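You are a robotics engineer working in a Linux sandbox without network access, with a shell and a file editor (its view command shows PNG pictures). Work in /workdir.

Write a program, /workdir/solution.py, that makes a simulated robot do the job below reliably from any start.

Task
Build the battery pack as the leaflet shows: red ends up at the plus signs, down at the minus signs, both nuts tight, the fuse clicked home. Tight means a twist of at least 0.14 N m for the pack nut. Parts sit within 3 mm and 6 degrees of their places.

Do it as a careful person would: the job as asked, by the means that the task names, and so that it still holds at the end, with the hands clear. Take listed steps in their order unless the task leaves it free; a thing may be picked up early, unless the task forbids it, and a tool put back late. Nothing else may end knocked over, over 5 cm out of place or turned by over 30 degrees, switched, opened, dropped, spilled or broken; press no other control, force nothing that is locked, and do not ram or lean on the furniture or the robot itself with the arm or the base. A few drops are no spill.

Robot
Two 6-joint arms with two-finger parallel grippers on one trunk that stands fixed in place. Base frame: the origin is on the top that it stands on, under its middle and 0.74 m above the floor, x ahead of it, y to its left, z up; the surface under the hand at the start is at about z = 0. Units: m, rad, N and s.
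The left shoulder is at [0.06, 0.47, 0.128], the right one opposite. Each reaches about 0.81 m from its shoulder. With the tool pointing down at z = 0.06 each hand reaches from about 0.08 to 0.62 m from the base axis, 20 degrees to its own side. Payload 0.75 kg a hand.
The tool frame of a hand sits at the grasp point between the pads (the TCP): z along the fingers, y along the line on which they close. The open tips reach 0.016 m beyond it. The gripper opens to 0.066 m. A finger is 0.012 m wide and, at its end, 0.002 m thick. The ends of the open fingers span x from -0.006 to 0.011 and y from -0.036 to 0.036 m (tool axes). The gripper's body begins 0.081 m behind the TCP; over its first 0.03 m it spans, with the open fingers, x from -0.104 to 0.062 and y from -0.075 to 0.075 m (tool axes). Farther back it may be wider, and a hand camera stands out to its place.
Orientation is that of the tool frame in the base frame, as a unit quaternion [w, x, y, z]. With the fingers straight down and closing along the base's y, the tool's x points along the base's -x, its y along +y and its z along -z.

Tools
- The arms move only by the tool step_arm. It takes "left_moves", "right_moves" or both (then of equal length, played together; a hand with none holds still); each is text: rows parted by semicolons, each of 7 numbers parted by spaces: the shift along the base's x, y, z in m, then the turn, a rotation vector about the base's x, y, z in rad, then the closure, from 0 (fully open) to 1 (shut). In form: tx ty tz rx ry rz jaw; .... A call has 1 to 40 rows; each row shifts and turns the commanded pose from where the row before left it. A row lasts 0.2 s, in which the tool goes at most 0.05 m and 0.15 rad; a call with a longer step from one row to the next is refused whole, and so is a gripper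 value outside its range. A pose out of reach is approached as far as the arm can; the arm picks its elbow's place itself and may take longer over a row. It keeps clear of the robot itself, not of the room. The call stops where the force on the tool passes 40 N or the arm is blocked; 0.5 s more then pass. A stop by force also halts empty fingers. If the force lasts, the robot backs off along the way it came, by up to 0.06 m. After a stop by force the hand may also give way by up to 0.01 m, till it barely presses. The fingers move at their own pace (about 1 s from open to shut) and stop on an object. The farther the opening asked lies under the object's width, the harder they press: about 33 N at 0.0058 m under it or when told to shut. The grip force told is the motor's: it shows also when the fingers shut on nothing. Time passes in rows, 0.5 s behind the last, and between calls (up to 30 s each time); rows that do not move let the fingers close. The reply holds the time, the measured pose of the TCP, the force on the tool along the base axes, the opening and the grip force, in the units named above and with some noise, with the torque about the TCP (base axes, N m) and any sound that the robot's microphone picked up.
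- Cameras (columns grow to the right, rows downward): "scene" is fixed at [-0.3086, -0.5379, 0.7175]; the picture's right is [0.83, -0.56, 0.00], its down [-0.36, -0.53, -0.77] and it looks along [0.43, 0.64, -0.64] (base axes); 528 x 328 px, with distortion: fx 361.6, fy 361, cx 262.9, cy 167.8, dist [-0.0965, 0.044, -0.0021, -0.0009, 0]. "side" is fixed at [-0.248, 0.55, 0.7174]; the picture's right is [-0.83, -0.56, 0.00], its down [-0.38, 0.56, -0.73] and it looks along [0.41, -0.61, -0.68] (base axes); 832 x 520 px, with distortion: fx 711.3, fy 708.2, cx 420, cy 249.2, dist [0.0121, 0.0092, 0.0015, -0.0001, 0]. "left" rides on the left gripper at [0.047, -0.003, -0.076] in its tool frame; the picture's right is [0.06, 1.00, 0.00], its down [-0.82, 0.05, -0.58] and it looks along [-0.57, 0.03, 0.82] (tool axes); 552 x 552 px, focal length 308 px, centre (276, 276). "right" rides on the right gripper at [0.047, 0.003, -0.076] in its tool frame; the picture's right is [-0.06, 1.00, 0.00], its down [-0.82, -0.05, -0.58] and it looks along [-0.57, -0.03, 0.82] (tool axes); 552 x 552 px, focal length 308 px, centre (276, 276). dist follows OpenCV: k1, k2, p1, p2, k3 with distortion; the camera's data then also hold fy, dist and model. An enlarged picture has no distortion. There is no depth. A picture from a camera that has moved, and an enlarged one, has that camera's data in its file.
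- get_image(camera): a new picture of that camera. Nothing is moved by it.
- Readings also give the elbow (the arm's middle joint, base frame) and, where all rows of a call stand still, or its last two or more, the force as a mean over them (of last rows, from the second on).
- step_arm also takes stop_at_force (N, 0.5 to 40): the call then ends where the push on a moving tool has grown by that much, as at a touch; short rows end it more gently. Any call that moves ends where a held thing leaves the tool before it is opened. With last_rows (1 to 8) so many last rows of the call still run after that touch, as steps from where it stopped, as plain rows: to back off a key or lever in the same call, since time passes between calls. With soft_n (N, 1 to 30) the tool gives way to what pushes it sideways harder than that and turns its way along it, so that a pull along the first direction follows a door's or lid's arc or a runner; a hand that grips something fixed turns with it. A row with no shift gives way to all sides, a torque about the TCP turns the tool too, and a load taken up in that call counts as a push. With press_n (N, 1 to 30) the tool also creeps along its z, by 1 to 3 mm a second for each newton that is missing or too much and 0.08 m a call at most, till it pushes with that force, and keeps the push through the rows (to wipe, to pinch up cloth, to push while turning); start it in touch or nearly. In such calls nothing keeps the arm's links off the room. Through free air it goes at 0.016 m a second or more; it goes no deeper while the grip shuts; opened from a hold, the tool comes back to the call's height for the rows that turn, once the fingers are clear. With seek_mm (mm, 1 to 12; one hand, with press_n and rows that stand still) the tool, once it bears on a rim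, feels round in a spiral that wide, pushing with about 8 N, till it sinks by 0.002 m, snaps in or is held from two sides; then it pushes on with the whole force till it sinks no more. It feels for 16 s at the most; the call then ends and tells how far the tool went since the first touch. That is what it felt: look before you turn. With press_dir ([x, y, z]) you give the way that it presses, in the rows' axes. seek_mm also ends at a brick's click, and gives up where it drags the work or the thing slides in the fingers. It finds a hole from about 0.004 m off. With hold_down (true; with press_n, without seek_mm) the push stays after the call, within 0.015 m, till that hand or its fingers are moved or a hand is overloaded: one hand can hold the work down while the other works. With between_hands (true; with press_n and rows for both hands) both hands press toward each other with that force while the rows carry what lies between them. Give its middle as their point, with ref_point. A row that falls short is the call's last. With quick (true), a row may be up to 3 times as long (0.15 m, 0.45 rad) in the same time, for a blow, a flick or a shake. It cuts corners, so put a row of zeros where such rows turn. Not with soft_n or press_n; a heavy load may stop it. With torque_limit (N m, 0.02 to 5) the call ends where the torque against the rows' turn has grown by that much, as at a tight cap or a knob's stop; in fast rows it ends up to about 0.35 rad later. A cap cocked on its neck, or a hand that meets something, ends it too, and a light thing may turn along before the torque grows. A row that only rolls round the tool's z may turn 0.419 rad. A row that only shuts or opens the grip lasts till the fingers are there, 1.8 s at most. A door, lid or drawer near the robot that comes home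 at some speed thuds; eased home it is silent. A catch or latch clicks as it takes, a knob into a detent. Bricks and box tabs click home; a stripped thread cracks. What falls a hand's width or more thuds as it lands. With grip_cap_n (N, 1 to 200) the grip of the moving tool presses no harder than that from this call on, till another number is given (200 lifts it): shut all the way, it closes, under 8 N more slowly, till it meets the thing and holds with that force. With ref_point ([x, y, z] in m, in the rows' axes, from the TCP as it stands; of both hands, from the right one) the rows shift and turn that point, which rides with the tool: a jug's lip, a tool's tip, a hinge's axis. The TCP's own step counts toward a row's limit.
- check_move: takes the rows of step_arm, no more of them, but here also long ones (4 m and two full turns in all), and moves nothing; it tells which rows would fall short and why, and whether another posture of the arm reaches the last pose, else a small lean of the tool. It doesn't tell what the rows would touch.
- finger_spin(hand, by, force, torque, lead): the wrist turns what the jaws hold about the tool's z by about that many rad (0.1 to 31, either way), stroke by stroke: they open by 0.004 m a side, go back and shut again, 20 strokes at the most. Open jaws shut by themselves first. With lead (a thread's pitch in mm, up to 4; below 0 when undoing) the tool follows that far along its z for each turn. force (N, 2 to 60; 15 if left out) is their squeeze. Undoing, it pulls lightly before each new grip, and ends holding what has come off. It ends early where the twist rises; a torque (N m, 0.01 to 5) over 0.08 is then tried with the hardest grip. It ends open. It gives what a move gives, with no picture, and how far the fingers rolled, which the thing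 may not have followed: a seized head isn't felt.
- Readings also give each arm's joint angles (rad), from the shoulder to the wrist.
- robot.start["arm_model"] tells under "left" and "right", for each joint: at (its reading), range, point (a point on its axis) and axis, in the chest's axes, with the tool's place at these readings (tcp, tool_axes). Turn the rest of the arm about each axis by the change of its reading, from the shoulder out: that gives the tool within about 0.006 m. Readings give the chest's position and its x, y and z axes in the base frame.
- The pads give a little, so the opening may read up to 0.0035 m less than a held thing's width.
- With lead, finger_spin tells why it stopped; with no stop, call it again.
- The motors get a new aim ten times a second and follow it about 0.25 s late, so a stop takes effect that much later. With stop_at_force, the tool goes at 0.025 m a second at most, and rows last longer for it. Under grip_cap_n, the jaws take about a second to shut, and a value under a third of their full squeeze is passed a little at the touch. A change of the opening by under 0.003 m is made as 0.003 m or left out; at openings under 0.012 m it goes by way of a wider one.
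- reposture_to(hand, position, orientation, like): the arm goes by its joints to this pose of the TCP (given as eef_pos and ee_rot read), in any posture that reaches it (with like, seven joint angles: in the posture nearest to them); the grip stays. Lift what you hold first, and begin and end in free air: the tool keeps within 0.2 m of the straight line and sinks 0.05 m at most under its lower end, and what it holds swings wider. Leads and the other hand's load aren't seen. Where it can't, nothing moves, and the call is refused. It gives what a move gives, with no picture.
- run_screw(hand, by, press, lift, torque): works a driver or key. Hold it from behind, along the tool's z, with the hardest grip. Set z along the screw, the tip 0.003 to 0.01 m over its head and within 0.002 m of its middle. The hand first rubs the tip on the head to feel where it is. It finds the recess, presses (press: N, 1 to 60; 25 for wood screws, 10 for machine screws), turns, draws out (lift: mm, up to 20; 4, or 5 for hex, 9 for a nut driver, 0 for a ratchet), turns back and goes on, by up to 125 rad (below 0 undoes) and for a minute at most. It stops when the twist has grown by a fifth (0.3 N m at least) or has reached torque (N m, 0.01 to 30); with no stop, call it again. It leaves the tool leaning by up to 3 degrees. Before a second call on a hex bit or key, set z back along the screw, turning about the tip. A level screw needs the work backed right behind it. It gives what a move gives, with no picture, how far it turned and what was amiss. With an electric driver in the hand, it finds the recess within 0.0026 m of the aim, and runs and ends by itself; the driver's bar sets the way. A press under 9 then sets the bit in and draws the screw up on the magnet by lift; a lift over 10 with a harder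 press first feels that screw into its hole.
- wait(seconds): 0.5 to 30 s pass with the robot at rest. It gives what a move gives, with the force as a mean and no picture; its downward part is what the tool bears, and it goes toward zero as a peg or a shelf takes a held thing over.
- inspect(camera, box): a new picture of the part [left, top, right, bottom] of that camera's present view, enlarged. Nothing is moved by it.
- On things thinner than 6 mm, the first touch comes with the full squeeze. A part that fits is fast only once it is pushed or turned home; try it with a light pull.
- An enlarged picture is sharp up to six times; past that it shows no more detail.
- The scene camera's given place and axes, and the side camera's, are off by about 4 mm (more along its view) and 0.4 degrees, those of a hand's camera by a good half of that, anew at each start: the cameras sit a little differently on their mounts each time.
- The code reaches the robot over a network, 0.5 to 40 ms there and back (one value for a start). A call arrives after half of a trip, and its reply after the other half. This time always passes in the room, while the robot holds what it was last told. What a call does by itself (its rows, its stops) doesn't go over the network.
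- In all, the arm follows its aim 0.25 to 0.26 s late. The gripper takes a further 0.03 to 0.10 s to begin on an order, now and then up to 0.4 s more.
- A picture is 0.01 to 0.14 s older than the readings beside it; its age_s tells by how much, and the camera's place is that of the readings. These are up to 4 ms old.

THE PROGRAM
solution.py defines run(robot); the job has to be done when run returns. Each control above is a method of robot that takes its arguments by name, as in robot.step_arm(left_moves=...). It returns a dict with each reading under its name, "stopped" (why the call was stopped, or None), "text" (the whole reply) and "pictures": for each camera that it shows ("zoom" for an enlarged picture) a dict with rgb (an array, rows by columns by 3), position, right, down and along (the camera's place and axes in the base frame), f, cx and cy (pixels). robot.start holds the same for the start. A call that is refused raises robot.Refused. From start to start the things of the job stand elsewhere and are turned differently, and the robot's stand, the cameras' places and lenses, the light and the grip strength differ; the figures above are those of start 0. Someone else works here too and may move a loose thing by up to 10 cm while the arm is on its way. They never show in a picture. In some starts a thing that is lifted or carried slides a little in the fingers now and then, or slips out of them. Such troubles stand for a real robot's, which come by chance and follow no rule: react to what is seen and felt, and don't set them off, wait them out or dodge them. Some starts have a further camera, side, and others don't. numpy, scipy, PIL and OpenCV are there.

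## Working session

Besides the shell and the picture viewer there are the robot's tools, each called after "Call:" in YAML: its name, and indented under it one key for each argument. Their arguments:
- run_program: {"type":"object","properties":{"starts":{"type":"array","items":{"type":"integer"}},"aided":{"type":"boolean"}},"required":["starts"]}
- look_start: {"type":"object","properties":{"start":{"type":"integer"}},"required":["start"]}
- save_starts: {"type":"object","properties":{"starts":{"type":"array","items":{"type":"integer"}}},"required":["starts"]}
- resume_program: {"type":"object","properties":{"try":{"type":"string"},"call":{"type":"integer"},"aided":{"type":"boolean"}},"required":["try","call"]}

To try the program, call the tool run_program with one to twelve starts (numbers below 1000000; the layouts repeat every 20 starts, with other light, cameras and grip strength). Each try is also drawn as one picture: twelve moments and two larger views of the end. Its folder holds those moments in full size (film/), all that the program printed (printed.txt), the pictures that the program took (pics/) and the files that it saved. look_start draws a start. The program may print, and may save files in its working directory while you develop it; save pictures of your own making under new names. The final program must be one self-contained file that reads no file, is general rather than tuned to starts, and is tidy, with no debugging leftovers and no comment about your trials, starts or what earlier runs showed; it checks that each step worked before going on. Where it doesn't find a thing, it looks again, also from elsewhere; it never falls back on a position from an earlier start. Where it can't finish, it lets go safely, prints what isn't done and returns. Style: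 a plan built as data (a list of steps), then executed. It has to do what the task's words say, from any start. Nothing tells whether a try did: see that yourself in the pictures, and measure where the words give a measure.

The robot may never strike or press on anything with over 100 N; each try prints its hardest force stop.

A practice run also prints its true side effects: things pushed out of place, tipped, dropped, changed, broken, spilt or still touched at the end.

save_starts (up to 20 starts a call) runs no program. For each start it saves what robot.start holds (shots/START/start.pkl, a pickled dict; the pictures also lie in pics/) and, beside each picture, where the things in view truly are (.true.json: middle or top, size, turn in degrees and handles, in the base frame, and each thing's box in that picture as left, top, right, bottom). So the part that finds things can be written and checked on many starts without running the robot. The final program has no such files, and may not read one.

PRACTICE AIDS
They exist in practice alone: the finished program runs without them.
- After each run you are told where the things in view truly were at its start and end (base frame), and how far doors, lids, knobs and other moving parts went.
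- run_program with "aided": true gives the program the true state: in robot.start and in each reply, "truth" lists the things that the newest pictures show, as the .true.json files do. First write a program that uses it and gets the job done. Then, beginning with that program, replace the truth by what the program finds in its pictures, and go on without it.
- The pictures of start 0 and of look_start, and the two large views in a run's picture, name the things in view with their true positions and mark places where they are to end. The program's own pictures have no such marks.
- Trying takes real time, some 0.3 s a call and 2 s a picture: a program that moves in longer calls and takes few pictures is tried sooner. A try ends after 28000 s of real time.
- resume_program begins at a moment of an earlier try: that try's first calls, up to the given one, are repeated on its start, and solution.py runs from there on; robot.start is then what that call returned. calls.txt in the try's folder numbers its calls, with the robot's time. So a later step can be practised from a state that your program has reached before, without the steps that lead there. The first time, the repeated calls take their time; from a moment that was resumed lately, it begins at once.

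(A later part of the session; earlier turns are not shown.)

```bash
cd /workdir/dev; cat src/h_work.py; cat src/i_hands.py
```

```text
# ---------------------------------------------------------------- travelling and looking

FITTED, OFFERED = (4, 4, 3, 0.3, 0.3, 0.3), (5, 5, 5, 3, 3, 3)
TRAVEL_ROOM, WIDE_ROOM, CLEAR_OF_TRUNK = 0.006, 0.02, 0.14
# Places to look from, for the left hand (the right one's are mirrored): position, yaw and pitch in degrees.
OVERVIEWS = [((0.25, 0.18, 0.3), 0, 0), ((0.07, 0.18, 0.3), 0, 0)]
SIDE_VIEWS = [((0.16, 0.27, 0.2), -70, 10), ((0.3, 0.27, 0.22), -110, 10), ((0.2, 0.04, 0.22), 60, 0),
              ((0.1, 0.1, 0.24), -130, 0), ((0.3, 0.36, 0.25), 0, 0), ((0.0, 0.22, 0.25), -150, 0)]
HOLDER_VIEWS = [((0.0, 0.12, 0.155), -90, 34), ((0.03, 0.07, 0.16), -126, 0), ((-0.06, 0.04, 0.16), -23, 0)]


def backed(T, distance):
    return T @ pose((0, 0, -distance))


def raised(T, height):
    return shifted(T, height * EZ)


def level(T):
    return flat(*T[:2, 3], 0, yaw_of(T))


def looking(arm, position, yaw, pitch, origin=(0, 0, 0)):
    """A tool pose with the fingers down, leaning forward by pitch, mirrored for the right hand."""
    sign = arm.chain.sign
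    return pose(np.array(position) * (1, sign, 1) + origin,
                about_z(sign * yaw * DEG) @ about_y(-pitch * DEG) @ fingers_down(0))


class Traveller(Body):
    """The robot with what it knows of the table: it finds clear ways and looks for things."""

    def __init__(self, robot):
        super().__init__(robot)
        self.scene, self.wanted = Scene(), None
        self.holder, self.mishaps, self.dice = self.scene.holder, 0, np.random.default_rng(0)

    def whim(self):
        """A chance cost that grows with each mishap, so that a step is not tried in the same way again and again."""
        return 0.4 * self.mishaps * self.dice.random()

    def room(self, arm, tool, width, without=(), load=None, apart=None):
        """The spare room round a hand at a tool pose, and round a load given as (thing, grip).

        apart is the other hand as (tool pose, width); without it that hand is taken to be out of the way.
        """
        hand = Hand.at(width)
        points, needs = hand.skin, hand.room
        if load:
            points = np.vstack([points, apply(load[1], load[0].kind.skin)])
            needs, without = np.r_[needs, np.zeros(len(load[0].kind.skin))], (*without, load[0])
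        points = apply(tool, points)
        distance = self.scene.distance(points, without)
        if apart:
            distance = np.minimum(distance, Hand.at(apart[1]).shape.distance(apply(inv(apart[0]), points)))
        return float(np.min(distance - needs))

    def room_to_carry(self, arm, tool):
        return self.room(arm, tool, arm.width, load=(arm.load, arm.grip))

    def room_at(self, arm, q, width):
        other, load = self.other(arm), (arm.load, arm.grip) if arm.load else None
        if not arm.chain.clears_trunk(q):
            return -0.01
        return self.room(arm, arm.chain.tool(q), width, load=load, apart=(other.tool, other.width))

    def routes(self, arm, goal):
        """Ways to some joint angles: direct, by way of higher places or the arm's resting place, and fingers first."""
        yield [arm.sweep(goal)]
        for by_rest, height in itertools.product((0, 1), (0.1, 0.14, 0.18, 0.23, 0.3)):
            up, down = arm.rise(arm.joints, height), arm.rise(goal, height)
            stops = [up[-1], *[self.resting(arm)] * by_rest, down[-1]]
            paths = [up, *(arm.sweep(b, a) for a, b in zip(stops, stops[1:])), down[::-1]]
            yield [path for path in paths if np.abs(path[-1] - path[0]).max() > 0.004] or paths
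        for distance in (0.04, 0.08, 0.12):
            if back := arm.line(backed(arm.chain.tool(goal), distance), goal):
                yield [arm.sweep(back[-1]), back[::-1]]

    def travel(self, arm, goal, opening=None, make_way=True):
        """Take a hand to a pose by a clear way, its empty fingers going to an opening; the other hand makes way."""
        q = arm.chain.solve(goal)
        if q is None:
            raise Blocked(f"the {arm.side} arm does not reach")
        other, width = self.other(arm), max(arm.width, opening or 0)
        if make_way and (norm((other.tool - goal)[:2, 3]) < 0.25 or other.tool[1, 3] * other.chain.sign < 0.08):
            self.rest(other)
        ends = [(arm.chain.tool(end), min(TRAVEL_ROOM, self.room_at(arm, end, width) - 0.001)) for end in (arm.joints, q)]

        def needed(stop, most):
            tool = arm.chain.tool(stop)
            return min(most, *(room + 0.15 * max(0.0, norm((tool - T)[:3, 3]) - 0.02) for T, room in ends))

        for most in (WIDE_ROOM, TRAVEL_ROOM):
            for route in self.routes(arm, q):
                if all(self.room_at(arm, stop, width) >= needed(stop, most) for path in route for stop in path[1:]):
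                    if opening:
                        arm.jaw = 1 - opening / OPENING
                    return self.follow({arm: route})
        raise Blocked(f"no way is clear for the {arm.side} hand")

    def resting(self, arm):
        return arm.chain.solve(looking(arm, (0.15, 0.28, 0.24), -40, 0))

    def rest(self, arm, make_way=True):
        """Take a hand to its resting place; where the other one is in its way, that one goes first."""
        if np.abs(arm.joints - self.resting(arm)).max() > 0.1:
            try:
                self.travel(arm, arm.chain.tool(self.resting(arm)), make_way=False)
            except Blocked:
                if not make_way:
                    raise
                self.rest(self.other(arm), False)
                self.rest(arm, False)

    def tour(self, places, arms):
        """Pictures from each place that an arm can get to."""
        for place, arm in itertools.product(places, arms):
            try:
                self.travel(arm, looking(arm, *place), None if arm.load else OPENING)
            except Blocked:
                continue
            yield arm, self.view(arm)

    def sight_fingers(self, calibration, arm, view):
        edges, bare, along = finger_edges(arm.width), copy.copy(view), view.camera[:3, 2]
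        bare.cover = []
        guesses = snap(bare, edges, [shifted(arm.tool, along * depth * MM) for depth in (-6, -3, 0, 3, 6)], 0.008, along)
        found = best_of(fit(bare, edges, T, (4, 4, 4, 0.3, 0.3, 0.3), arm.tool) for T in guesses)
        keep("fingers", bare, [(edges, found.pose)])  #dev
        if found.share > 0.8:
            calibration.add_fingers(arm, view, found)

    def calibrate(self):
        """Find the arms' true joint angles and cameras from pictures of their fingers and of the holder."""
        calibration, holder, found = Calibration(self.arms), self.holder, Fit(np.eye(4))
        for arm, view in self.tour(OVERVIEWS + SIDE_VIEWS, self.arms):
            if not calibration.has_fingers(arm):
                self.sight_fingers(calibration, arm, view)
            found = found if found.merit > 0.7 else spot_holder(view)
            if found.merit > 0.7 and all(map(calibration.has_fingers, self.arms)):
                break
        else:
            raise Trouble("the holder or the fingers are not seen")
        holder.pose, holder.sure, misfit = level(found.pose), True, np.inf
        for arm in self.arms:
            reach = 0.05
            for place in HOLDER_VIEWS:
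                x, y = holder.pose[:2, 3]
                self.travel(arm, looking(arm, *place, origin=(max(x, CLEAR_OF_TRUNK), y, 0)))
                steps = reach * np.array([EX + EY, -EX - EY, EX - EY, EY - EX])
                view = self.view(arm, np.vstack([holder.corners + step for step in steps]))
                guesses = [holder.pose @ flat(0, 0, 0, turn * DEG) for turn in range(-8, 9, 4)]
                found = refine(view, holder.shape, guesses, reach, ROUGH)
                if found.merit < 0.7:
                    view = self.view(arm)
                    found = spot_holder(view)
                keep("calibrate", view, [(holder.shape, found.pose)])  #dev
                if found.merit < 0.65:
                    raise Trouble("the holder is not where it was")
                calibration.add(arm, view, found)
                misfit, holder.pose, reach = calibration.solve(), calibration.thing, 0.02
                trace("  calibrate", arm.side, found.share, found.count, "misfit", misfit, arm.offsets / DEG, holder.pose[:2, 3] / MM)  #dev
        if misfit > 15:
            raise Trouble("the pictures of the holder disagree")

    def survey(self, *wanted):
        """Find all things anew; look from other places too while a wanted kind is not found, or after many mishaps."""
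        scene, held = self.scene, [arm.load for arm in self.arms]
        for thing in scene.things:
            thing.sure = thing in held or (thing.sure and thing.kind in WHITE_THINGS)
        views, others = [view for _, view in self.tour(OVERVIEWS, self.arms)], self.tour(SIDE_VIEWS, self.arms[::-1])
        if not all(map(scene.found, WHITE_THINGS)):
            scene.find_white_things(views)
        if self.mishaps and self.mishaps % 3 == 0:
            views += [view for _, view in others]
        while views:
            for kind in (self.holder.kind, *LOOSE):
                scene.search(views, kind, kind is self.wanted)
            for view in views:  #dev
                keep("survey", view, [(t.shape, t.pose) for t in scene.things if t.sure])  #dev
            lacking = [kind for kind in wanted if len(scene.found(kind)) < len(scene.all(kind))]
            if self.wanted: trace("  surveyed", [(t.sure, t.pose[:3, 3] / MM, t.pose[:3, 2]) for t in scene.all(self.wanted) if t.pose is not None][:2], truly(self, self.wanted.name))  #dev
            views = [view for _, view in itertools.islice(others, 1 if lacking or not self.holder.sure else 0)]
        if not self.holder.sure or not scene.found(LEAFLET):
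            raise Trouble("the holder or the leaflet is not seen")
        scene.floor = 0.0

    def sight(self, arm, thing, view=None, reach=0.008, spread=None):
        """Measure from near by where a thing lies."""
        kind, last = thing.kind, level(thing.pose) if thing is self.holder else thing.pose
        view = view or self.view(arm, thing.corners)
        view = view.behind(self.scene.cover(thing if thing in self.scene.things else self.holder))
        turns = (0,) if kind.round else (0, -3, 3, -7, 7)
        guesses = [pose(last[:3, 3], about_z(turn * DEG) @ last[:3, :3]) for turn in turns]
        spread = spread or (kind.spread if thing in self.scene.things else FITTED)
        found = refine(view, kind.shape, guesses, reach, spread)
        if found.merit < 0.65:
            found = best_of([found, refine(view, kind.shape, [*guesses, found.pose], max(2 * reach, kind.reach), spread)])
        trace("  sight", str(thing), found.share, found.count, "moved", gap_between(thing.pose, found.pose) * np.repeat([1e3, 57.3], 3), found.pose[:3, 3] / MM)  #dev
        keep("sight " + str(thing), view, [(kind.shape, found.pose)])  #dev
        self.note_sighting(thing, found if found.merit > 0.4 else None)

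    def note_sighting(self, thing, found):
        thing.sure = found is not None
        if not thing.sure:
            self.scene.misses += [(thing.kind, thing.pose[:2, 3])] * (thing.kind in LOOSE)
            raise Trouble(f"the {thing} is not where it was")
        thing.pose = found.pose
        for holding in self.arms:
            if holding.load is thing:
                holding.grip = inv(holding.tool) @ found.pose

    def hover(self, arm, place, back=0.0):
        """Bring a hand, with its fingers down, to a place, or back from there on the side of its camera."""
        tools = [pose(place, fingers_down(yaw * DEG)) @ pose((back, 0, 0)) for yaw in range(0, 360, 30)]
        ways = [(norm(q - arm.joints) + 3 * self.whim(), tool) for tool in tools if (q := arm.chain.solve(tool)) is not None]
        for _, tool in sorted(ways, key=lambda way: way[0]):
            if self.room(arm, tool, OPENING) > TRAVEL_ROOM:
                return self.travel(arm, tool, None if arm.load else OPENING)
        raise Blocked(f"the {arm.side} arm does not reach")

    def examine(self, thing):
        """See from near by how a thing lies that may have fallen."""
        middle = apply(thing.pose, thing.shape.middle)
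        heights = (0.12, 0.16) if thing.kind.wide else (0.075, 0.13)
        for arm, height in itertools.product(sorted(self.arms, key=lambda arm: norm(arm.chain.shoulder - middle)), heights):
            with contextlib.suppress(Blocked):
                self.hover(arm, middle + height * EZ)
                break
        view = self.view(arm, middle + (thing.shape.radius + 0.025) * np.vstack([np.eye(3), -np.eye(3)]))
        found = self.scene.look_again(view, thing)
        keep("examine", view, [(thing.shape, (found or thing).pose)])  #dev
        trace("  examine", str(thing), found and found.merit, (found or thing).pose[:3, 3] / MM, (found or thing).pose[:3, 2], truly(self, str(thing)))  #dev
        self.note_sighting(thing, found)

    def sight_load(self, arm):
        """Measure how a thing sits in the fingers."""
        thing = arm.load
        view, tool = self.view(arm, thing.corners).behind(self.scene.cover(thing)), arm.tool
        pinch, spread, axes = tool @ pose((0, 0, TIP - arm.grasp.depth / 2)), (2, 2, 0.5, 1.5, 1, 3), tool[:3, [2, 0, 1]]
        found = refine(view, thing.shape, [thing.pose], 0.002, spread, axes)
        if found.merit < 0.7:
            swung = [pinch @ pose(matrix=about_y(turn * DEG)) @ inv(pinch) @ thing.pose for turn in range(-30, 31, 5)]
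            slid = refine(view, thing.shape, swung, 0.012, spread, axes)
            found = slid if slid.merit > found.merit + 0.12 else found
        trace("  in hand", str(thing), found.share, found.count, "off", (np.kron(np.eye(2), tool[:3, :3].T) @ gap_between(thing.pose, found.pose)) * np.repeat([1e3, 57.3], 3), arm.width)  #dev
        keep("in hand " + str(thing), view, [(thing.shape, found.pose)])  #dev
        if found.merit < 0.35:
            raise Trouble(f"the {thing} is not seen in the fingers")
        thing.pose, arm.grip = found.pose, inv(arm.tool) @ found.pose
# ---------------------------------------------------------------- picking up, handing over and setting down

OVER_POSTS = 0.108
# Where a part is tried, from the place that is seen, while it does not go in: away from the arm's shoulder and across.
# A soft arm slides outward as it is pressed, so the aim is short.
PROBES = np.array([(-0.7, 0), (-1.7, 0), (-1.2, 0.8), (-1.2, -0.8), (0, 0), (-2.8, 0)]) * MM


class Seat:
    """Where a part goes in the holder's frame (mm).

    It slides in by depth and may be let go by one of drops above its place; it is aimed to within aim, at the
    posts where it has any to go over. Seen between the heights of sitting above its place, it sits.
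    """

    def __init__(self, kind, position, matrix=np.eye(3), depth=0.0, drops=(0,), aim=0.4, posts=(), sitting=(-3, 3)):
        self.kind, self.pose, self.aim = kind, pose(np.array(position) * MM, matrix), aim
< truncated lines 269-417 >
        keep("ends", view, [(thing.shape, found.pose)])  #dev
        if found.merit > SEEN:
            self.note_sighting(thing, found)
        scale = within((1, 1, 1), (1, 1, 1))
        return min(thing.kind.grasps, key=lambda other: norm(gap_between(tool, thing.pose @ other.pose) / scale))

    def hand_over(self, giver, seat):
        taker, thing = self.other(giver), giver.load
        _, offered, grasp = next(self.meetings(giver, thing, giver.grasp, giver.grip, seat), (None, None, None))
        if grasp is None:
            raise Trouble(f"the {thing} cannot be handed over")
        trace("hand over", offered[:3, 3] / MM, offered[:3, 2], giver.chain.solve(offered) / DEG, taker.chain.solve(offered @ giver.grip @ grasp.pose) / DEG)  #dev
        self.travel(giver, offered)
        self.travel(taker, backed(thing.pose @ grasp.pose, STAND_OFF), grasp.opening, make_way=False)
        self.close_on(taker, thing, self.tell_ends(taker, thing, grasp) if thing.kind.wide else grasp)
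        self.let_go(giver, giver.grasp.opening)
        self.straight(giver, backed(giver.tool, STAND_OFF))
        return taker

    def best_pick(self, seat):
        """The best way to pick up a part for a seat, and whether it can then be seated without being put down."""
        picks, tried = self.picks(self.scene.found(seat.kind)), {}
        picks.sort(key=lambda way: way[0] + 10 * norm((way[1].pose - self.holder.pose)[:2, 3]))
        if not picks:
            raise Trouble(f"no {seat.kind.name} can be picked up")
        for _, thing, arm, grasp in picks:
            key = (arm, round((seat.pose @ grasp.pose)[2, 2], 1), None if thing.kind.round else grasp)
            if key not in tried:
                tried[key] = self.placements(arm, thing, grasp, inv(grasp.pose), seat)
            if tried[key]:
                return (thing, arm, grasp), True
        for _, thing, arm, grasp in picks[:6]:
            if any(self.meetings(arm, thing, grasp, inv(grasp.pose), seat)):
                return (thing, arm, grasp), True
        return picks[0][1:], False

    def fetch(self, seat):
        """Get a part for a seat into a hand that can put it there."""
        if not any(arm.load for arm in self.arms):
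            if not self.scene.found(seat.kind):
                self.survey(seat.kind)
            for thing in self.scene.found(seat.kind):
                if thing.fallen:
                    self.examine(thing)
            if not seat.kind.round and self.scene.found(seat.kind):
                self.uncover(self.scene.found(seat.kind)[0])
            way, fit_to_seat = self.best_pick(seat)
            if not fit_to_seat:
                self.move_aside(*way)
                way, _ = self.best_pick(seat)
            self.pick(*way)
        arm = next(arm for arm in self.arms if arm.load)
        return arm if self.placements(arm, arm.load, arm.grasp, arm.grip, seat) else self.hand_over(arm, seat)

    def set_down(self, arm, T):
        """Put the load down at a pose on the table."""
        thing, tool = arm.load, T @ inv(arm.grip)
        self.travel(arm, raised(tool, 0.02))
        lowest = apply(tool, Hand.at(arm.grasp.opening).skin)[:, 2].min()
        self.straight(arm, raised(tool, max(-0.001, 0.004 - lowest)), SLOW, free=False)
        self.let_go(arm, arm.grasp.opening)
        thing.pose = T
        self.straight(arm, backed(arm.tool, arm.grasp.stand_off + 0.01))
        if thing.fallen or thing.kind is FUSE:
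            self.examine(thing)
        else:
            self.sight(arm, thing)

    def put_aside(self, arm):
        """Put the load down on the bare table, at the nearest place with room; a fuse on edge is tipped to fall flat."""
        thing, ways = arm.load, []
        upright = thing.kind.at_rest(thing.pose)[:3, :3]
        if thing.kind is FUSE and abs(upright[2, 0]) > 0.9:
            upright = upright @ about_z(35 * DEG)
        height = -(thing.shape.corners @ upright[2]).min()
        for x, y, turn in itertools.product(np.arange(0, 0.45, 0.02), np.arange(-0.38, 0.39, 0.02), range(-90, 91, 30)):
            T = pose((x, y, height), about_z(turn * DEG) @ upright)
            ways.append((norm(T[:2, 3] - thing.pose[:2, 3]) + abs(turn) / 3000 + self.whim() / 20, T))
        ground = thing.kind.skin[::5]
        for _, T in sorted(ways, key=lambda way: way[0]):
            points, tool = apply(T, ground) * (1, 1, 0) + (0, 0, 0.008), T @ inv(arm.grip)
            crowding = thing is not self.holder and norm(T[:2, 3] - self.holder.pose[:2, 3]) < 0.15
            if crowding or self.scene.distance(points, [thing], floor=False).min() < 0.015:
                continue
            qs = [arm.chain.solve(raised(tool, rise)) for rise in (0, 0.06)]
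            if all(q is not None and arm.chain.strain(q) < 0.3 for q in qs) \
                    and self.room(arm, raised(tool, 0.004), arm.grasp.opening, [thing]) > 0:
                trace("aside", str(thing), T[:3, 3] / MM)  #dev
                return self.set_down(arm, T)
        raise Trouble(f"there is no room to put down the {thing}")

    def move_aside(self, thing, arm, grasp):
        self.pick(thing, arm, grasp)
        self.sight_load(arm)
        self.put_aside(arm)

    def uncover(self, thing):
        """Put aside whatever lies on a thing."""
        lifted = np.vstack([apply(raised(thing.pose, rise), thing.kind.skin) for rise in (0.006, 0.012, 0.02)])
        for other in [other for kind in LOOSE for other in self.scene.found(kind) if other is not thing]:
            in_the_way = other.shape.distance(apply(inv(other.pose), lifted)).min() < -0.0005
            if in_the_way and other.corners[:, 2].max() > thing.corners[:, 2].max():
                for _, *way in self.picks([other])[:1]:
                    self.move_aside(*way)

    def clear_over(self, arm, tool):
        """A tool pose raised so far that the load passes over the holder's posts."""
        return raised(tool, OVER_POSTS - apply(tool @ arm.grip, arm.load.shape.corners)[:, 2].min())

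    def lookouts(self, arm, seat, over):
        """Tool poses on either side of a place over a seat, from which the holder shows past the load."""
        thing, holder = arm.load, self.holder
        for side in sorted((1, -1), key=lambda side: -side * over[:2, 1] @ (arm.tool - over)[:2, 3]):
            ways = []
            for x, y in itertools.product((0, 0.025, -0.025, 0.05, -0.05), (0.015, 0.03, 0.045, 0.07, 0.1, 0.13)):
                tool = shifted(over, unit(over[:3, 0] * (1, 1, 0)) * x + unit(over[:3, 1] * (1, 1, 0)) * side * y)
                if arm.chain.solve(tool) is not None and self.room_to_carry(arm, tool) > TRAVEL_ROOM:
                    view = arm.outlook(tool, [(thing.shape, tool @ arm.grip), (holder.shape, holder.pose)])
                    edges = [len(view.outline(shape, holder.pose)[0]) for shape in (holder.shape, seat.guide) if shape]
                    slant = norm((view.camera - holder.pose @ seat.pose)[:2, 3])
                    if edges[0] > 60:
                        ways.append((np.sum(np.log1p(edges)) - 6 * (norm((x, y)) + slant) + 0.3 * self.dice.random(), tool))
            if ways:
                yield max(ways, key=lambda way: way[0])[1]

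    def sight_seat(self, arm, seat):
        """Measure the holder, and then the posts that a part has to go over; tells the holder's pose to aim by."""
        holder = self.holder
        self.sight(arm, holder)
        if not seat.guide:
            return holder.pose
        view = self.view(arm, apply(holder.pose, seat.guide.corners)).behind(self.scene.cover(holder))
        found = refine(view, seat.guide, [holder.pose], 0.002, (1, 1, 0.1, 0.05, 0.05, 0.3 if seat.kind.wide else 0.05))
        trace("  guide", found.share, found.count, six_of(inv(holder.pose) @ found.pose) * np.repeat([1e3, 57.3], 3))  #dev
        keep("guide", view, [(seat.guide, found.pose)])  #dev
        return found.pose if found.merit > SEEN else holder.pose

    def line_up(self, arm, seat):
        """From either side of its seat, measure the holder and the grip; tells the seated tool pose and the drop."""
        _, turn, _ = self.seatings(arm, seat)[0]
        over, base = self.clear_over(arm, self.holder.pose @ seat.pose @ turn @ inv(arm.grip)), None
        for tool in list(self.lookouts(arm, seat, over)) or [over]:
            self.travel(arm, tool)
            self.sight_load(arm)
            seen = self.sight_seat(arm, seat)
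            if base is not None: trace("  views differ", (gap_between(base @ seat.pose, seen @ seat.pose)) * np.repeat([1e3, 57.3], 3))  #dev
            base = seen if base is None or norm(gap_between(base, seen)[:3]) > 0.005 else between(base, seen, 0.5)
        _, turn, drop = min(self.seatings(arm, seat), key=lambda way: way[0] + 5 * norm(gap_between(turn, way[1])[3:]))
        return base @ seat.pose @ turn @ inv(arm.grip), drop

    def seatings(self, arm, seat):
        ways = self.placements(arm, arm.load, arm.grasp, arm.grip, seat)
        if not ways:
            raise Trouble(f"the {arm.load} sits badly in the fingers")
        return ways

    def enter(self, arm, goal, seat, probe):
        """Come down to where the load begins to slide in, and a little into its seat; tells if it went in."""
        outward = unit((goal[:3, 3] - arm.chain.shoulder) * (1, 1, 0))
        goal = shifted(goal, probe @ (outward, np.cross(EZ, outward)))
        seated, rim = goal @ arm.grip, raised(goal, seat.depth)
        lead = apply(inv(goal), np.r_[seated[:2, 3], apply(seated, arm.load.shape.corners)[:, 2].min()])
        slack = within((seat.aim, seat.aim, 1.5), (0.6, 0.6, 0.4 if arm.load.kind.wide else 1.5))
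        self.straight(arm, self.clear_over(arm, goal))
        self.straight(arm, raised(rim, 0.012))
        for height in (0.008, 0.005):
            self.steer(arm, raised(rim, height), lead, slack)
        self.settle(arm, raised(rim, 0.0035), lead, slack, 8)
        trace("  over", gap_between(arm.tool @ pose(lead), raised(rim, 0.0035) @ pose(lead)) * np.repeat([1e3, 57.3], 3))  #dev
        self.steer(arm, raised(rim, -0.002), lead, slack, free=False)
        way = min(0.008, seat.depth - seat.drops[0] + 0.001)
        if way > 0.003:
            self.straight(arm, raised(pose(np.r_[arm.tool[:2, 3], rim[2, 3]], arm.tool[:3, :3]), -way), SLOW, free=False)
        trace("  entered", gap_between(arm.tool @ pose(lead), raised(rim, -way) @ pose(lead)) * np.repeat([1e3, 57.3], 3))  #dev
        return arm.tool[2, 3] < rim[2, 3] - way / 2

    def slide_in(self, seat):
        """Bring a part, slide it into its seat, let go and see that it sits."""
        if self.mishaps and self.is_in(seat):
            return
        arm = self.fetch(seat)
        thing = arm.load
        for probe in PROBES:
            goal, drop = self.line_up(arm, seat)
            seated = goal @ arm.grip
            if self.enter(arm, goal, seat, probe):
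                self.straight(arm, raised(goal, drop), SLOW, free=False)
                trace("  down", drop, gap_between(arm.tool, raised(goal, drop)) * np.repeat([1e3, 57.3], 3))  #dev
                self.sight_load(arm)
                trace("  held at", six_of(inv(seated) @ thing.pose) * np.repeat([1e3, 57.3], 3))  #dev
                upright = angle_between(thing.pose[:3, 2], seated[:3, 2]) < 5 * DEG
                if upright and thing.pose[2, 3] < seated[2, 3] + (seat.depth + 2 * drop) / 3:
                    break
            keep("stuck", self.view(arm), [])  #dev
            self.straight(arm, self.clear_over(arm, arm.tool))
        else:
            raise Trouble(f"the {thing} does not go in")
        self.leave(arm, seat)

    def leave(self, arm, seat):
        """Let go of a part in its seat and see that it sits."""
        thing = arm.load
        self.let_go(arm, self.released(arm.grasp))
        self.straight(arm, raised(arm.tool, seat.depth + 0.025))
        self.set_jaw(arm, OPENING)
        thing.pose = self.holder.pose @ seat.pose
        if not self.sits(arm, thing, seat, self.view(arm, np.vstack([self.holder.corners, thing.corners]))):
            raise Trouble(f"the {thing} does not sit")
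        self.build_in(thing, seat)

    def sits(self, arm, thing, seat, view, reach=0.008):
        """Tells if a picture shows a part in its seat.

        A wide part hides the holder, and gets down to its height only with the posts through its holes.
        """
        try:
            if not thing.kind.wide:
                self.sight(arm, self.holder, view, reach)
            target = thing.pose = self.holder.pose @ seat.pose
            self.sight(arm, thing, view, spread=(2, 2, 8, 2, 2, 2))
        except Trouble:
            return False
        off = gap_between(target, thing.pose)
        trace("  seated", off * np.repeat([1e3, 57.3], 3))  #dev
        centred = norm(off[:2]) < (0.008 if thing.kind.wide else 0.003 + 0.25 * abs(off[2]))
        square = norm(off[3:5]) < 6 * DEG and (thing.kind.round or abs(off[5]) < 8 * DEG)
        return centred and square and seat.sitting[0] < off[2] < seat.sitting[1]

    def build_in(self, thing, seat):
        """From now on, count a part that sits as a piece of the holder."""
        if thing.kind.wide:
            self.holder.pose = level(thing.pose @ inv(seat.pose))
        self.holder.kind = self.holder.kind.joined(thing.kind, seat.pose)
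        self.scene.things.remove(thing)
        self.scene.filled.append(seat)

    def look_at_pack(self, arm):
        self.hover(arm, self.holder.pose[:3, 3] + 0.17 * EZ)
        self.sight(arm, self.holder, reach=0.02)

    def is_in(self, seat):
        """After a mishap, see whether a part has got into its seat all the same.

        It has to show there from two places, since from one the rim of an empty socket can pass for a cell's end.
        """
        if seat in self.scene.filled or any(arm.load for arm in self.arms):
            return seat in self.scene.filled
        place, things = (self.holder.pose @ seat.pose)[:3, 3], self.scene.all(seat.kind)
        arm = self.left if place[1] > 0 else self.right
        thing = min(things, key=lambda one: one.sure and norm(one.pose[:3, 3] - place))
        last, doubtful = (thing.pose, thing.sure), thing.sure and norm(thing.pose[:3, 3] - place) > 0.02
        for back in (0, 0.06):
            self.hover(arm, self.holder.pose[:3, 3] + 0.17 * EZ, back)
            view = self.view(arm, self.holder.corners + 0.02 * np.sign(self.holder.corners - place))
            sits, seen = self.sits(arm, thing, seat, view, 0.02), thing.pose
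            thing.pose, thing.sure = last
            if not self.holder.sure:
                raise Trouble("the holder is not where it was")
            if not sits:
                return False
        for other in things if doubtful else ():
            other.sure = False
        thing.pose = seen
        self.build_in(thing, seat)
        return True
```

```bash
cd /workdir/dev; cat src/e_arm.py; cat build.py ed.py
```

```text
# ---------------------------------------------------------------- moving the arms

FAST, STEADY, SLOW = (0.036, 0.13), (0.016, 0.08), (0.004, 0.03)
STILL = np.array([0.015, 0.02, 0.03, 0.04, 0.04, 0.08]) * DEG
# A joint trails its aim by its friction, which grows with the weight that it bears, and sags under that weight.
FRICTION = np.array([0.11, 0.6, 0.58, 0.09, 0.21, 0.17]) * DEG
FRICTION_BY_WEIGHT = np.array([0, 0.095, -0.065, -0.052, 0.188, 0]) * DEG
SAG = np.array([0, -0.252, -0.115, -0.822, -0.4, 0]) * DEG
STIFFNESS = np.array([43, 265, 227, 10.4, 37, 10.4])
JOINT_SCATTER, AIM_SCATTER = np.full(6, 0.07 * DEG), np.r_[np.array([0.5, 0.5, 1.0]) * MM, [0.1 * DEG] * 3]
# A move that ends farther off than this (in variances) puts the known aim in doubt.
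SURPRISING = 30


class Trouble(Exception):
    """Something did not go as planned."""


class Blocked(Trouble):
    """An arm has no way to where it is wanted."""


def told_camera(picture):
    axes = np.array([picture[name] for name in ("right", "down", "along")]).T
    return pose(picture["position"], Rotation.from_matrix(axes).as_matrix())


class Arm:
    """One arm. Its joints trail their aims, so each aim leads its joint; a Kalman filter keeps track of the aim."""

    def __init__(self, robot, side):
        self.side, self.chain = side, Chain(side)
        self.offsets, self.mount, self.jaw = np.zeros(6), MOUNTS[side], 0.0
        self.load, self.grasp, self.grip = None, None, np.eye(4)
        lens = robot.start["pictures"][side]
        self.focus, self.centre, self.size = lens["f"], (lens["cx"], lens["cy"]), np.array(lens["rgb"].shape[1::-1])
        self.note(robot.start)
        self.told_mount = inv(self.chain.tool(self.read)) @ told_camera(lens)
        self.resync()

    def note(self, reply):
        w, x, y, z = reply[self.side + "_ee_rot"]
        self.read, self.width = np.array(reply[self.side + "_joint angles"])[JOINTS], reply[self.side + "_gripper_width"]
        self.locate(pose(reply[self.side + "_eef_pos"], Rotation.from_quat([x, y, z, w]).as_matrix()))

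    def locate(self, told):
        """Refine the joints' readings by the tool's pose, which is told more finely."""
        trust = np.repeat([10.0, 0.7], 3)
        slopes = trust[:, None] * self.chain.jacobian(self.read)
        error = trust * gap_between(self.chain.tool(self.read), told)
        self.read = self.read + np.linalg.solve(slopes.T @ slopes + np.eye(6), slopes.T @ error)
        if self.load:
            self.load.pose = self.tool @ self.grip

    def resync(self):
        """Take it that the aim just holds the arm where it stands, as it does after a call that the robot steered."""
        self.bias, self.ways = np.zeros(6), np.zeros(6)
        self.aimed = self.read + self.lead(self.joints, self.ways)
        self.aim = self.chain.tool(self.aimed)
        self.doubt = np.diag(np.r_[within((1.5, 1.5, 4), (0.5, 0.5, 0.5)), JOINT_SCATTER] ** 2)

    @property
    def joints(self):
        return self.read + self.offsets

    @property
    def tool(self):
        return self.chain.tool(self.joints)

    @property
    def camera(self):
        return self.tool @ self.mount

    @property
    def rolled(self):
        """The wrist's roll, counted in the way that tightens a nut."""
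        return -self.chain.sign * self.read[5]

    def outlook(self, tool, cover):
        """A blank picture from this hand's camera at a tool pose, which tells what would be in sight."""
        blank = dict(rgb=np.zeros((*self.size[::-1], 1)), f=self.focus, cx=self.centre[0], cy=self.centre[1])
        return View(blank, tool @ self.mount, [(Hand.at(self.width).cover, tool), *cover])

    def lead(self, q, ways):
        """How far the aims have to be ahead of joints that move in these ways."""
        weight = self.chain.gravity(q)
        return self.bias + SAG * weight + ways * (FRICTION + FRICTION_BY_WEIGHT * np.abs(weight))

    def line(self, goal, start=None):
        """Joint angles along the straight way to a pose, or None where it is out of reach."""
        path = [self.joints if start is None else start]
        here = self.chain.tool(path[0])
        way = gap_between(here, goal)
        count = int(max(norm(way[:3]) / 0.01, norm(way[3:]) / 0.08)) + 1
        for share in np.arange(1, count + 1) / count:
            q = self.chain.solve(between(here, goal, share))
            if q is None or np.abs(q - path[-1]).max() > 0.6:
                return None
            path.append(q)
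        return path

    def rise(self, start, height):
        """Joint angles along the way up to a height: straight up or, at the end of the reach, by the shoulder alone."""
        tool = self.chain.tool(start)
        lift = max(0.0, height - tool[2, 3])
        swung = start - (0, lift / norm((tool[:3, 3] - self.chain.shoulder)[:2]), 0, 0, 0, 0)
        return self.line(shifted(tool, lift * EZ), start) or self.sweep(swung, start)

    def sweep(self, goal, start=None):
        """Joint angles along the way to other joint angles."""
        start = self.joints if start is None else start
        return list(np.linspace(start, goal, int(np.abs(goal - start).max() / 0.05) + 2))

    def aims_for(self, path, pace):
        """One aim for each row, easing in and out, and the way in which each joint moves last."""
        path, tools = np.array(path), [self.chain.tool(q) for q in path]
        steps = [gap_between(a, b) for a, b in zip(tools, tools[1:])]
        rows = np.r_[0, np.cumsum([max(norm(s[:3]) / pace[0], norm(s[3:]) / pace[1], 1e-9) for s in steps])]
        speeds = np.r_[0.5, np.ones(int(np.ceil(rows[-1] - 1.2))), 0.5, 0.2] if rows[-1] > 0.7 else np.array([2.0, 1.0])
        marks = np.r_[0, np.cumsum(speeds)] * rows[-1] / speeds.sum()
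        stops = np.stack([np.interp(marks, rows, column) for column in path.T], axis=1)
        ways = np.sign(np.diff(stops, axis=0)) * (np.ptp(stops, axis=0) > STILL)
        return [q - self.offsets + self.lead(q, way) for q, way in zip(stops[1:], ways)], ways[-1]

    def rows_for(self, aims):
        rows = []
        for q in aims:
            goal = self.chain.tool(q)
            way = gap_between(self.aim, goal)
            for left in range(int(max(norm(way[:3]) / 0.048, norm(way[3:]) / 0.145)) + 1, 0, -1):
                step = np.round(gap_between(self.aim, goal) / left, 4)
                self.aim = pose(self.aim[:3, 3] + step[:3], rot(step[3:]) @ self.aim[:3, :3])
                rows.append(step)
            self.aimed = q
        return rows

    def scatter(self):
        """The covariance of where the joints come to rest."""
        slopes = np.linalg.inv(self.chain.jacobian(self.aimed)) * AIM_SCATTER
        return slopes @ slopes.T + np.diag(JOINT_SCATTER ** 2)

    def learn(self, before, ways):
        """Correct what is known of the aim, and of each joint's own bias, by where a move in free air has ended."""
        fading, used = np.exp(-norm(self.read - before) / 0.4 - 0.05), ways * (self.read - before) > 0.04 * DEG
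        keeps, fresh = np.r_[np.ones(6), [fading] * 6], np.r_[np.zeros(6), (1 - fading ** 2) * JOINT_SCATTER ** 2]
        self.bias, self.doubt = fading * self.bias, np.outer(keeps, keeps) * self.doubt + np.diag(fresh)
        to_base = np.block([[np.eye(3), np.zeros((3, 3))], [np.zeros((3, 3)), self.aim[:3, :3]]])
        slopes = np.hstack([np.linalg.solve(self.chain.jacobian(self.aimed), to_base), -np.eye(6)])[used]
        miss, scatter = (self.read + self.lead(self.joints, ways) - self.aimed)[used], self.scatter()[np.ix_(used, used)]
        if miss @ np.linalg.solve(slopes @ self.doubt @ slopes.T + scatter, miss) > SURPRISING:
            self.doubt[:6, :6] += np.diag(within((1, 1, 1.6), (0.2, 0.2, 0.2)) ** 2)
        gain = self.doubt @ slopes.T @ np.linalg.inv(slopes @ self.doubt @ slopes.T + scatter)
        step = gain @ miss
        log_lag(self, before, ways)  #dev
        self.doubt -= gain @ slopes @ self.doubt
        self.aim = pose(self.aim[:3, 3] + step[:3], self.aim[:3, :3] @ rot(step[3:6]))
        self.bias += step[6:]

    def correction(self, goal, point, slack):
        """The step that brings a point of the tool to its place, with few joints moving and fewer turning round."""
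        error = gap_between(self.tool @ pose(point), goal @ pose(point)) / slack
        slopes, scatter = self.chain.jacobian(self.joints, point) / slack[:, None], self.scatter()
        best = (np.inf, None)
        for used in map(np.array, itertools.product((0.0, 1.0), repeat=6)):
            some = slopes * used
            step = np.linalg.solve(some.T @ some + 25 * np.eye(6), some.T @ error)
            turning = np.diag((step * self.ways <= 0) * (0.15 * FRICTION) ** 2)
            cost = np.sum((error - some @ step) ** 2) + 0.6 * np.trace(some @ (scatter + turning) @ some.T)
            best = min(best, (cost, step), key=lambda pair: pair[0])
        return best[1]


class Body:
    """Both arms, and the calls that move them."""

    def __init__(self, robot):
        self.robot, self.reply, self.clicked = robot, robot.start, False
        self.left, self.right = self.arms = Arm(robot, "left"), Arm(robot, "right")

    def other(self, arm):
        return self.right if arm is self.left else self.left

    def call(self, control, **arguments):
        try:
            self.reply = getattr(self.robot, control)(**arguments)
        except self.robot.Refused as refusal:
            raise Trouble(f"{control} was refused: {refusal}") from refusal
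        for arm in self.arms:
            arm.note(self.reply)
        self.clicked = self.clicked or any(sound in self.reply["text"] for sound in ("snap", "click"))
        return self.reply

    def play(self, rows, **options):
        """Play rows (by arm) together; tells why they were stopped, if they were."""
        count = max(len(some) for some in rows.values())
        for first in range(0, count, 40):
            texts = {}
            for arm, some in rows.items():
                some = (list(some) + [np.zeros(6)] * count)[first:min(count, first + 40)]
                texts[arm.side + "_moves"] = ";".join(" ".join(f"{x:.4f}" for x in (*row, arm.jaw)) for row in some)
            reply = self.call("step_arm", **texts, **options)
            stopped = reply["stopped"] or "out of reach" * ("out of reach" in reply["text"])
            for arm in rows if stopped else ():
                arm.resync()
            for arm in self.arms:
                if arm.load and (arm.width < 0.0015 or arm in rows and "left the tool" in stopped):
                    self.lose(arm)
            if stopped:
                return stopped
        return None

    def lose(self, arm):
        thing, arm.load = arm.load, None
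        thing.sure = self.other(arm).load is thing
        if not thing.sure:
            thing.pose, thing.fallen = shifted(thing.pose, -thing.corners[:, 2].min() * EZ), thing.kind in LOOSE
        raise Trouble(f"the {thing} slipped out of the fingers")

    def follow(self, routes, pace=FAST, free=True):
        """Move arms along routes (paths of joint angles, one after another); free: they touch nothing at the end."""
        rows, ends = {}, {}
        for arm, route in routes.items():
            plans = [arm.aims_for(path, pace) for path in route]
            rows[arm] = arm.rows_for([aim for aims, _ in plans for aim in aims]) + [np.zeros(6)] * (2 if pace is FAST else 1)
            ends[arm] = route[-1][0] - arm.offsets, plans[-1][1]
            arm.ways = np.where(plans[-1][1], plans[-1][1], arm.ways)
        stopped = self.play(rows)
        if stopped:
            raise (Blocked if stopped == "out of reach" else Trouble)(f"a move was stopped: {stopped}")
        for arm in routes if free else ():
            arm.learn(*ends[arm])

    def straight(self, arm, goal, pace=STEADY, free=True):
        path = arm.line(goal)
        if path is None:
            raise Blocked(f"the {arm.side} arm does not reach")
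        self.follow({arm: [path]}, pace, free)

    def steer(self, arm, goal, point, slack, free=True):
        """One short step toward a pose; tells the shift and turn that a point of the tool then still lacks."""
        self.follow({arm: [[arm.joints, arm.joints + arm.correction(goal, point, slack)]]}, STEADY, free)
        error = gap_between(arm.tool @ pose(point), goal @ pose(point))
        trace("     steer", error * np.repeat([1e3, 57.3], 3))  #dev
        return error

    def settle(self, arm, goal, point, slack, tries):
        """Correct the pose in free air till a point of the tool is at its place, within slack."""
        error = gap_between(arm.tool @ pose(point), goal @ pose(point))
        for _ in range(tries):
            if norm(error / slack) < 1.25:
                break
            error = self.steer(arm, goal, point, slack)
            if norm(error[:3]) > 0.007:
                raise Trouble(f"the {arm.side} hand is held up")

    def set_jaw(self, arm, width):
        self.roll(arm, width, 0)

    def roll(self, arm, width, angle, step=0.4, **options):
        """Bring the jaws to a width, then turn the hand about its own axis; tells why that was stopped, if it was."""
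        arm.jaw, count = float(np.clip(1 - width / OPENING, 0, 1)), int(np.ceil(abs(angle) / step))
        row = np.r_[0, 0, 0, np.round(arm.aim[:3, 2] * angle / max(count, 1), 4)]
        arm.aim = pose(arm.aim[:3, 3], rot(row[3:] * count) @ arm.aim[:3, :3])
        arm.aimed = arm.aimed - np.r_[np.zeros(5), arm.chain.sign * angle]
        return self.play({arm: [np.zeros(6)] + [row] * count + [np.zeros(6)] * bool(count)}, **options)

    def press(self, arm, forces):
        """Push straight down with each force (N) in turn till a click has been heard, then ease off."""
        give = -arm.chain.jacobian(arm.joints, (0, 0, TIP))[2] / STIFFNESS
        start = arm.read + arm.lead(arm.joints, np.zeros(6))
        for force in forces:
            stopped = self.play({arm: arm.rows_for(np.linspace(arm.aimed, start + force * give, 3)[1:]) + [np.zeros(6)] * 3})
            say(self, arm, "press", force, stopped)  #dev
            if stopped or self.clicked or norm(self.reply[arm.side + "_force"]) > 38:
                break
        eased = arm.read + arm.lead(arm.joints, np.zeros(6)) + 6 * give
        self.play({arm: arm.rows_for(np.linspace(arm.aimed, eased, 4)[1:]) + [np.zeros(6)] * 2})
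        say(self, arm, "eased")  #dev

    def view(self, arm, points=None):
        """A picture from a hand's camera, enlarged to hold the given points."""
        box = None
        if points is not None:
            local = apply(inv(arm.camera), points)
            depth = np.maximum(local[:, 2:], 0.01)
            pixels = np.clip(arm.centre + arm.focus * local[:, :2] / depth, 0, arm.size)
            least = max(arm.size.min() / 4, 0.085 * arm.focus / depth.mean())
            side = int(min(max(1.15 * np.ptp(pixels, axis=0).max() + 20, least), arm.size.min()))
            corner = np.clip((pixels.min(0) + pixels.max(0) - side) / 2, 0, arm.size - side).astype(int)
            if side < 0.85 * arm.size.min():
                box = [int(x) for x in (*corner, *(corner + side))]
        if box:
            picture = self.robot.inspect(camera=arm.side, box=box)["pictures"]["zoom"]
        else:
            picture = self.robot.get_image(camera=arm.side)["pictures"][arm.side]
        arm.locate(told_camera(picture) @ inv(arm.told_mount))
        return View(picture, arm.camera, [(Hand.at(each.width).cover if each is arm else Hand.at(each.width).shape,
                                           each.tool) for each in self.arms])


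class Calibration:
    """Finds the arms' joint offsets and camera mounts from sightings of the fingers and of one standing thing."""

    SPREAD = np.r_[np.tile(np.r_[np.array([0.7, 0.7, 0.7, 4, 4, 4]) * DEG, [2.5 * MM] * 3, [0.25 * DEG] * 3], 2), 1, 1, 1]
    FLOOR = np.diag(np.square([0.15 * MM] * 3 + [0.12 * DEG] * 3))

    def __init__(self, arms):
        self.arms, self.fingers, self.sightings = arms, [], []
        self.values = np.zeros(27)
        self.set_arms()

    @property
    def thing(self):
        return flat(*self.values[24:26], 0, self.values[26])

    def weight(self, found):
        return np.linalg.inv(4 * np.linalg.inv(found.information + 1e-3 * np.eye(6)) + self.FLOOR)

    def has_fingers(self, arm):
        return any(sighting[0] is arm for sighting in self.fingers)

    def add_fingers(self, arm, view, found):
        self.fingers.append((arm, None, inv(view.camera) @ found.pose, self.weight(found)))

    def add(self, arm, view, found):
        if not self.sightings:
            self.values[24:] = *found.pose[:2, 3], yaw_of(found.pose)
        self.sightings.append((arm, arm.read, inv(view.camera) @ found.pose, self.weight(found)))

    def solve(self):
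        """Fit all sightings and set the arms; tells the worst misfit, in standard deviations."""
        for turn in range(10):
            prior = np.r_[self.values[:24], 0, 0, 0]
            stiffness, pull, worst = np.diag(self.SPREAD ** -2), -prior / self.SPREAD ** 2, 0
            for arm, read, seen, weight in self.fingers + self.sightings:
                first, slopes = 12 * self.arms.index(arm), np.zeros((6, 27))
                expected = inv(MOUNTS[arm.side] @ nudge(self.values[first + 6:first + 12]))
                if read is not None:
                    tool, points, axes = arm.chain.frames(read + self.values[first:first + 6])
                    expected = expected @ inv(tool) @ self.thing
                    slopes[:, first:first + 6] = -twists(self.thing, points, axes)
                    slopes[:3, 24:26], slopes[5, 26] = self.thing[:2, :3].T, 1
                slopes[:, first + 6:first + 12] = -carried(expected)
                error = six_of(inv(expected) @ seen)
                worst = max(worst, np.sqrt(error @ weight @ error))
                weight = weight / (1 + (error @ weight @ error) / 9 * (turn > 3))
                stiffness += slopes.T @ weight @ slopes
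                pull += slopes.T @ weight @ error
            self.values += np.linalg.solve(stiffness, pull)
        self.set_arms()
        return worst

    def set_arms(self):
        for arm, values in zip(self.arms, self.values[:24].reshape(2, 12)):
            arm.offsets, arm.mount = values[:6].copy(), MOUNTS[arm.side] @ nudge(values[6:])
import glob,sys,re,os,pickle,base64
# build.py [extra.py ...] [final] [last=N] [from=RUN:STEP]
here=os.path.dirname(os.path.abspath(__file__))
final='final' in sys.argv; opt=dict(a.split('=') for a in sys.argv[1:] if '=' in a)
parts=[open(f).read().strip('\n') for f in sorted(glob.glob(here+'/src/*.py'))]+[open(here+'/'+f).read() for f in sys.argv[1:] if f.endswith('.py')]
s='\n\n\n'.join(parts)+'\n'
if final: s=''.join(l for l in s.splitlines(True) if not l.rstrip().endswith('#dev'))
else:
    R=None
    if 'from' in opt:
        R=[]
        for one in opt['from'].split(','):
            run,step,*call=one.split(':'); d=sorted(glob.glob(here+'/../runs/'+run+'*'))[0]; L=pickle.load(open(d+'/log.pkl','rb')); n,data=L['states'][int(step)]
            n=int(call[0]) if call else n; k=n-(L['n']-len(L['calls'])); t=[c['reply']['time'] for c in L['calls'][:k] if 'time' in c['reply']][-1]
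            R.append((n,base64.b64encode(data).decode(),bool(call),t)); print('resume',os.path.basename(d),'call',n,'time',t)
    s+=open(here+'/hook.py').read()+f"LAST={opt.get('last')}\nRESUME={R!r}\n"
compile(s,'solution.py','exec'); open(here+'/../solution.py','w').write(s); print(len(s.splitlines()),'lines')
import glob
def sub(old,new,count=1):
    hits=[f for f in sorted(glob.glob('/workdir/dev/src/*.py'))+['/workdir/dev/hook.py'] if old in open(f).read()]
    assert len(hits)==1,(hits,old[:60]); s=open(hits[0]).read(); assert count==0 or s.count(old)==count,(s.count(old),old[:60]); open(hits[0],'w').write(s.replace(old,new))
def redo(start,end,new):
    """replace from the text start up to (not including) the text end"""
    hits=[f for f in sorted(glob.glob('/workdir/dev/src/*.py')) if start in open(f).read()]
    assert len(hits)==1,(hits,start); s=open(hits[0]).read(); assert s.count(start)==1,start; i=s.index(start); j=s.index(end,i+len(start)) if end else len(s); open(hits[0],'w').write(s[:i]+new+s[j:])
```

```bash
cd /workdir/dev; cat t112.py; ls ../runs | tail -50; ls ../runs/044* | head -30; sed -n 14,75p src/i_hands.py
```

```text
# when did the white things move (aided logs)
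import pickle,sys,glob,numpy as np
for d in sorted(glob.glob('/workdir/runs/'+sys.argv[1]+'*')):
    L=pickle.load(open(d+'/log.pkl','rb')); last={}; st={v[0]:k for k,v in L['states'].items()}
    for i,c in enumerate(L['calls']):
        for t in c['reply'].get('truth') or ():
            if t['name'] in('battery pack leaflet','lid tray','cell tray'):
                p=np.array(t['centre'])*1e3
                if t['name'] in last and np.linalg.norm(p-last[t['name']][0])>2.5: print(d[14:],t['name'],last[t['name']][1],'->',i+1,'step',max([k for n,k in st.items() if n<=i]),(p-last[t['name']][0]).round(1))
                last[t['name']]=(p,i+1)
    del L
040_start308
040_start310
040_start311
040_start313
040_start317
040_start318
041_start400
041_start403
041_start404
041_start407
041_start409
041_start412
041_start414
041_start415
041_start416
041_start418
041_start419
041_start426
042_start500
042_start501
042_start502
042_start503
042_start504
042_start505
042_start506
042_start507
042_start508
042_start509
042_start510
042_start511
043_start512
043_start513
043_start514
043_start515
043_start516
043_start517
043_start518
043_start519
043_start623
043_start728
043_start844
043_start971
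044_start600
044_start603
044_start605
044_start606
044_start611
044_start615
044_start617
044_start728
../runs/044_start600:
calls.txt
film
film.png
log.pkl
pics
printed.txt
solution.py
trace.txt

../runs/044_start603:
calls.txt
film
film.png
log.pkl
pics
printed.txt
solution.py
trace.txt

../runs/044_start605:
calls.txt
film
film.png
log.pkl
pics
printed.txt
solution.py
trace.txt

    """

    def __init__(self, kind, position, matrix=np.eye(3), depth=0.0, drops=(0,), aim=0.4, posts=(), sitting=(-3, 3)):
        self.kind, self.pose, self.aim = kind, pose(np.array(position) * MM, matrix), aim
        self.depth, self.drops, self.sitting = depth * MM, np.array(drops) * MM, np.array(sitting) * MM
        self.guide = Shape(*(piece for x, y in posts for piece in post_end(x, y, 82))) if posts else None


class Handler(Traveller):
    """The robot as it takes hold of things and brings them to their seats."""

    def __init__(self, robot):
        super().__init__(robot)
        self.missed = []

    def released(self, grasp):
        return float(np.clip(grasp.width + 0.005, 0.02, OPENING))

    def placements(self, arm, thing, grasp, grip, seat):
        """The ways to seat a thing that is held like this: (cost, turn about the seat's axis, drop), the best first."""
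        ways = []
        for turn in thing.kind.turns:
            tool = level(self.holder.pose) @ seat.pose @ turn @ inv(grip)
            qs = [arm.chain.solve(raised(tool, rise)) for rise in (0, seat.depth + 0.03)] if tool[2, 2] < -0.85 else [None]
            if any(q is None for q in qs):
                continue
            for drop in seat.drops:
                room = self.room(arm, raised(tool, drop), self.released(grasp), [thing])
                if room > -0.001:
                    cost = arm.chain.strain(qs[1]) + 0.5 * abs(np.cos(qs[1][5])) + drop / 0.004 + max(0.0, 1 - room / 0.002)
                    ways.append((cost + self.whim(), turn, drop))
                    break
        return sorted(ways, key=lambda way: way[0])

    def hindrance(self, arm, thing, grasp):
        """A cost for what the closing fingers would catch beside a thing, and for each like grasp that has missed."""
        tool = thing.pose @ grasp.pose
        room = min(self.room(arm, tool, width, [thing]) for width in np.linspace(grasp.width, grasp.opening, 4)[:3])
        misses = sum(norm((tool - T)[:3, 3]) < 0.04 and abs(tool[:3, 1] @ T[:3, 1]) > 0.995 for T in self.missed)
        return 5 * np.clip(-room / 0.001, 0, 1) + 2 * misses

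    def picks(self, things):
        """The ways to pick up one of these things: (cost, thing, arm, grasp), the best first."""
        ways = []
        for thing, arm in itertools.product(things, self.arms):
            for grasp in thing.kind.grasps:
                tool = thing.pose @ grasp.pose
                qs = [arm.chain.solve(backed(tool, back)) for back in (0, grasp.stand_off)] if tool[2, 2] < -0.7 else [None]
                if any(q is None for q in qs):
                    continue
                room = min(self.room(arm, backed(tool, back), grasp.opening, [thing]) for back in (0, 0.02))
                if room > -0.002 - 0.0006 * self.mishaps:
                    cost = grasp.cost + arm.chain.strain(qs[1]) + 0.2 * abs(qs[1][5]) + 2 * max(0.0, 1 - room / 0.003)
                    cost += 2 * (1 + tool[2, 2]) + (self.hindrance(arm, thing, grasp) if thing.fallen else 0)
                    ways.append((cost + self.whim(), thing, arm, grasp))
        return sorted(ways, key=lambda way: way[0])

    def meetings(self, giver, thing, held, grip, seat):
        """The ways to pass a thing to the other hand for seating: (cost, giver's tool, taker's grasp), the best first."""
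        taker, ways = self.other(giver), []

        def between_hands(grasp, width):
```

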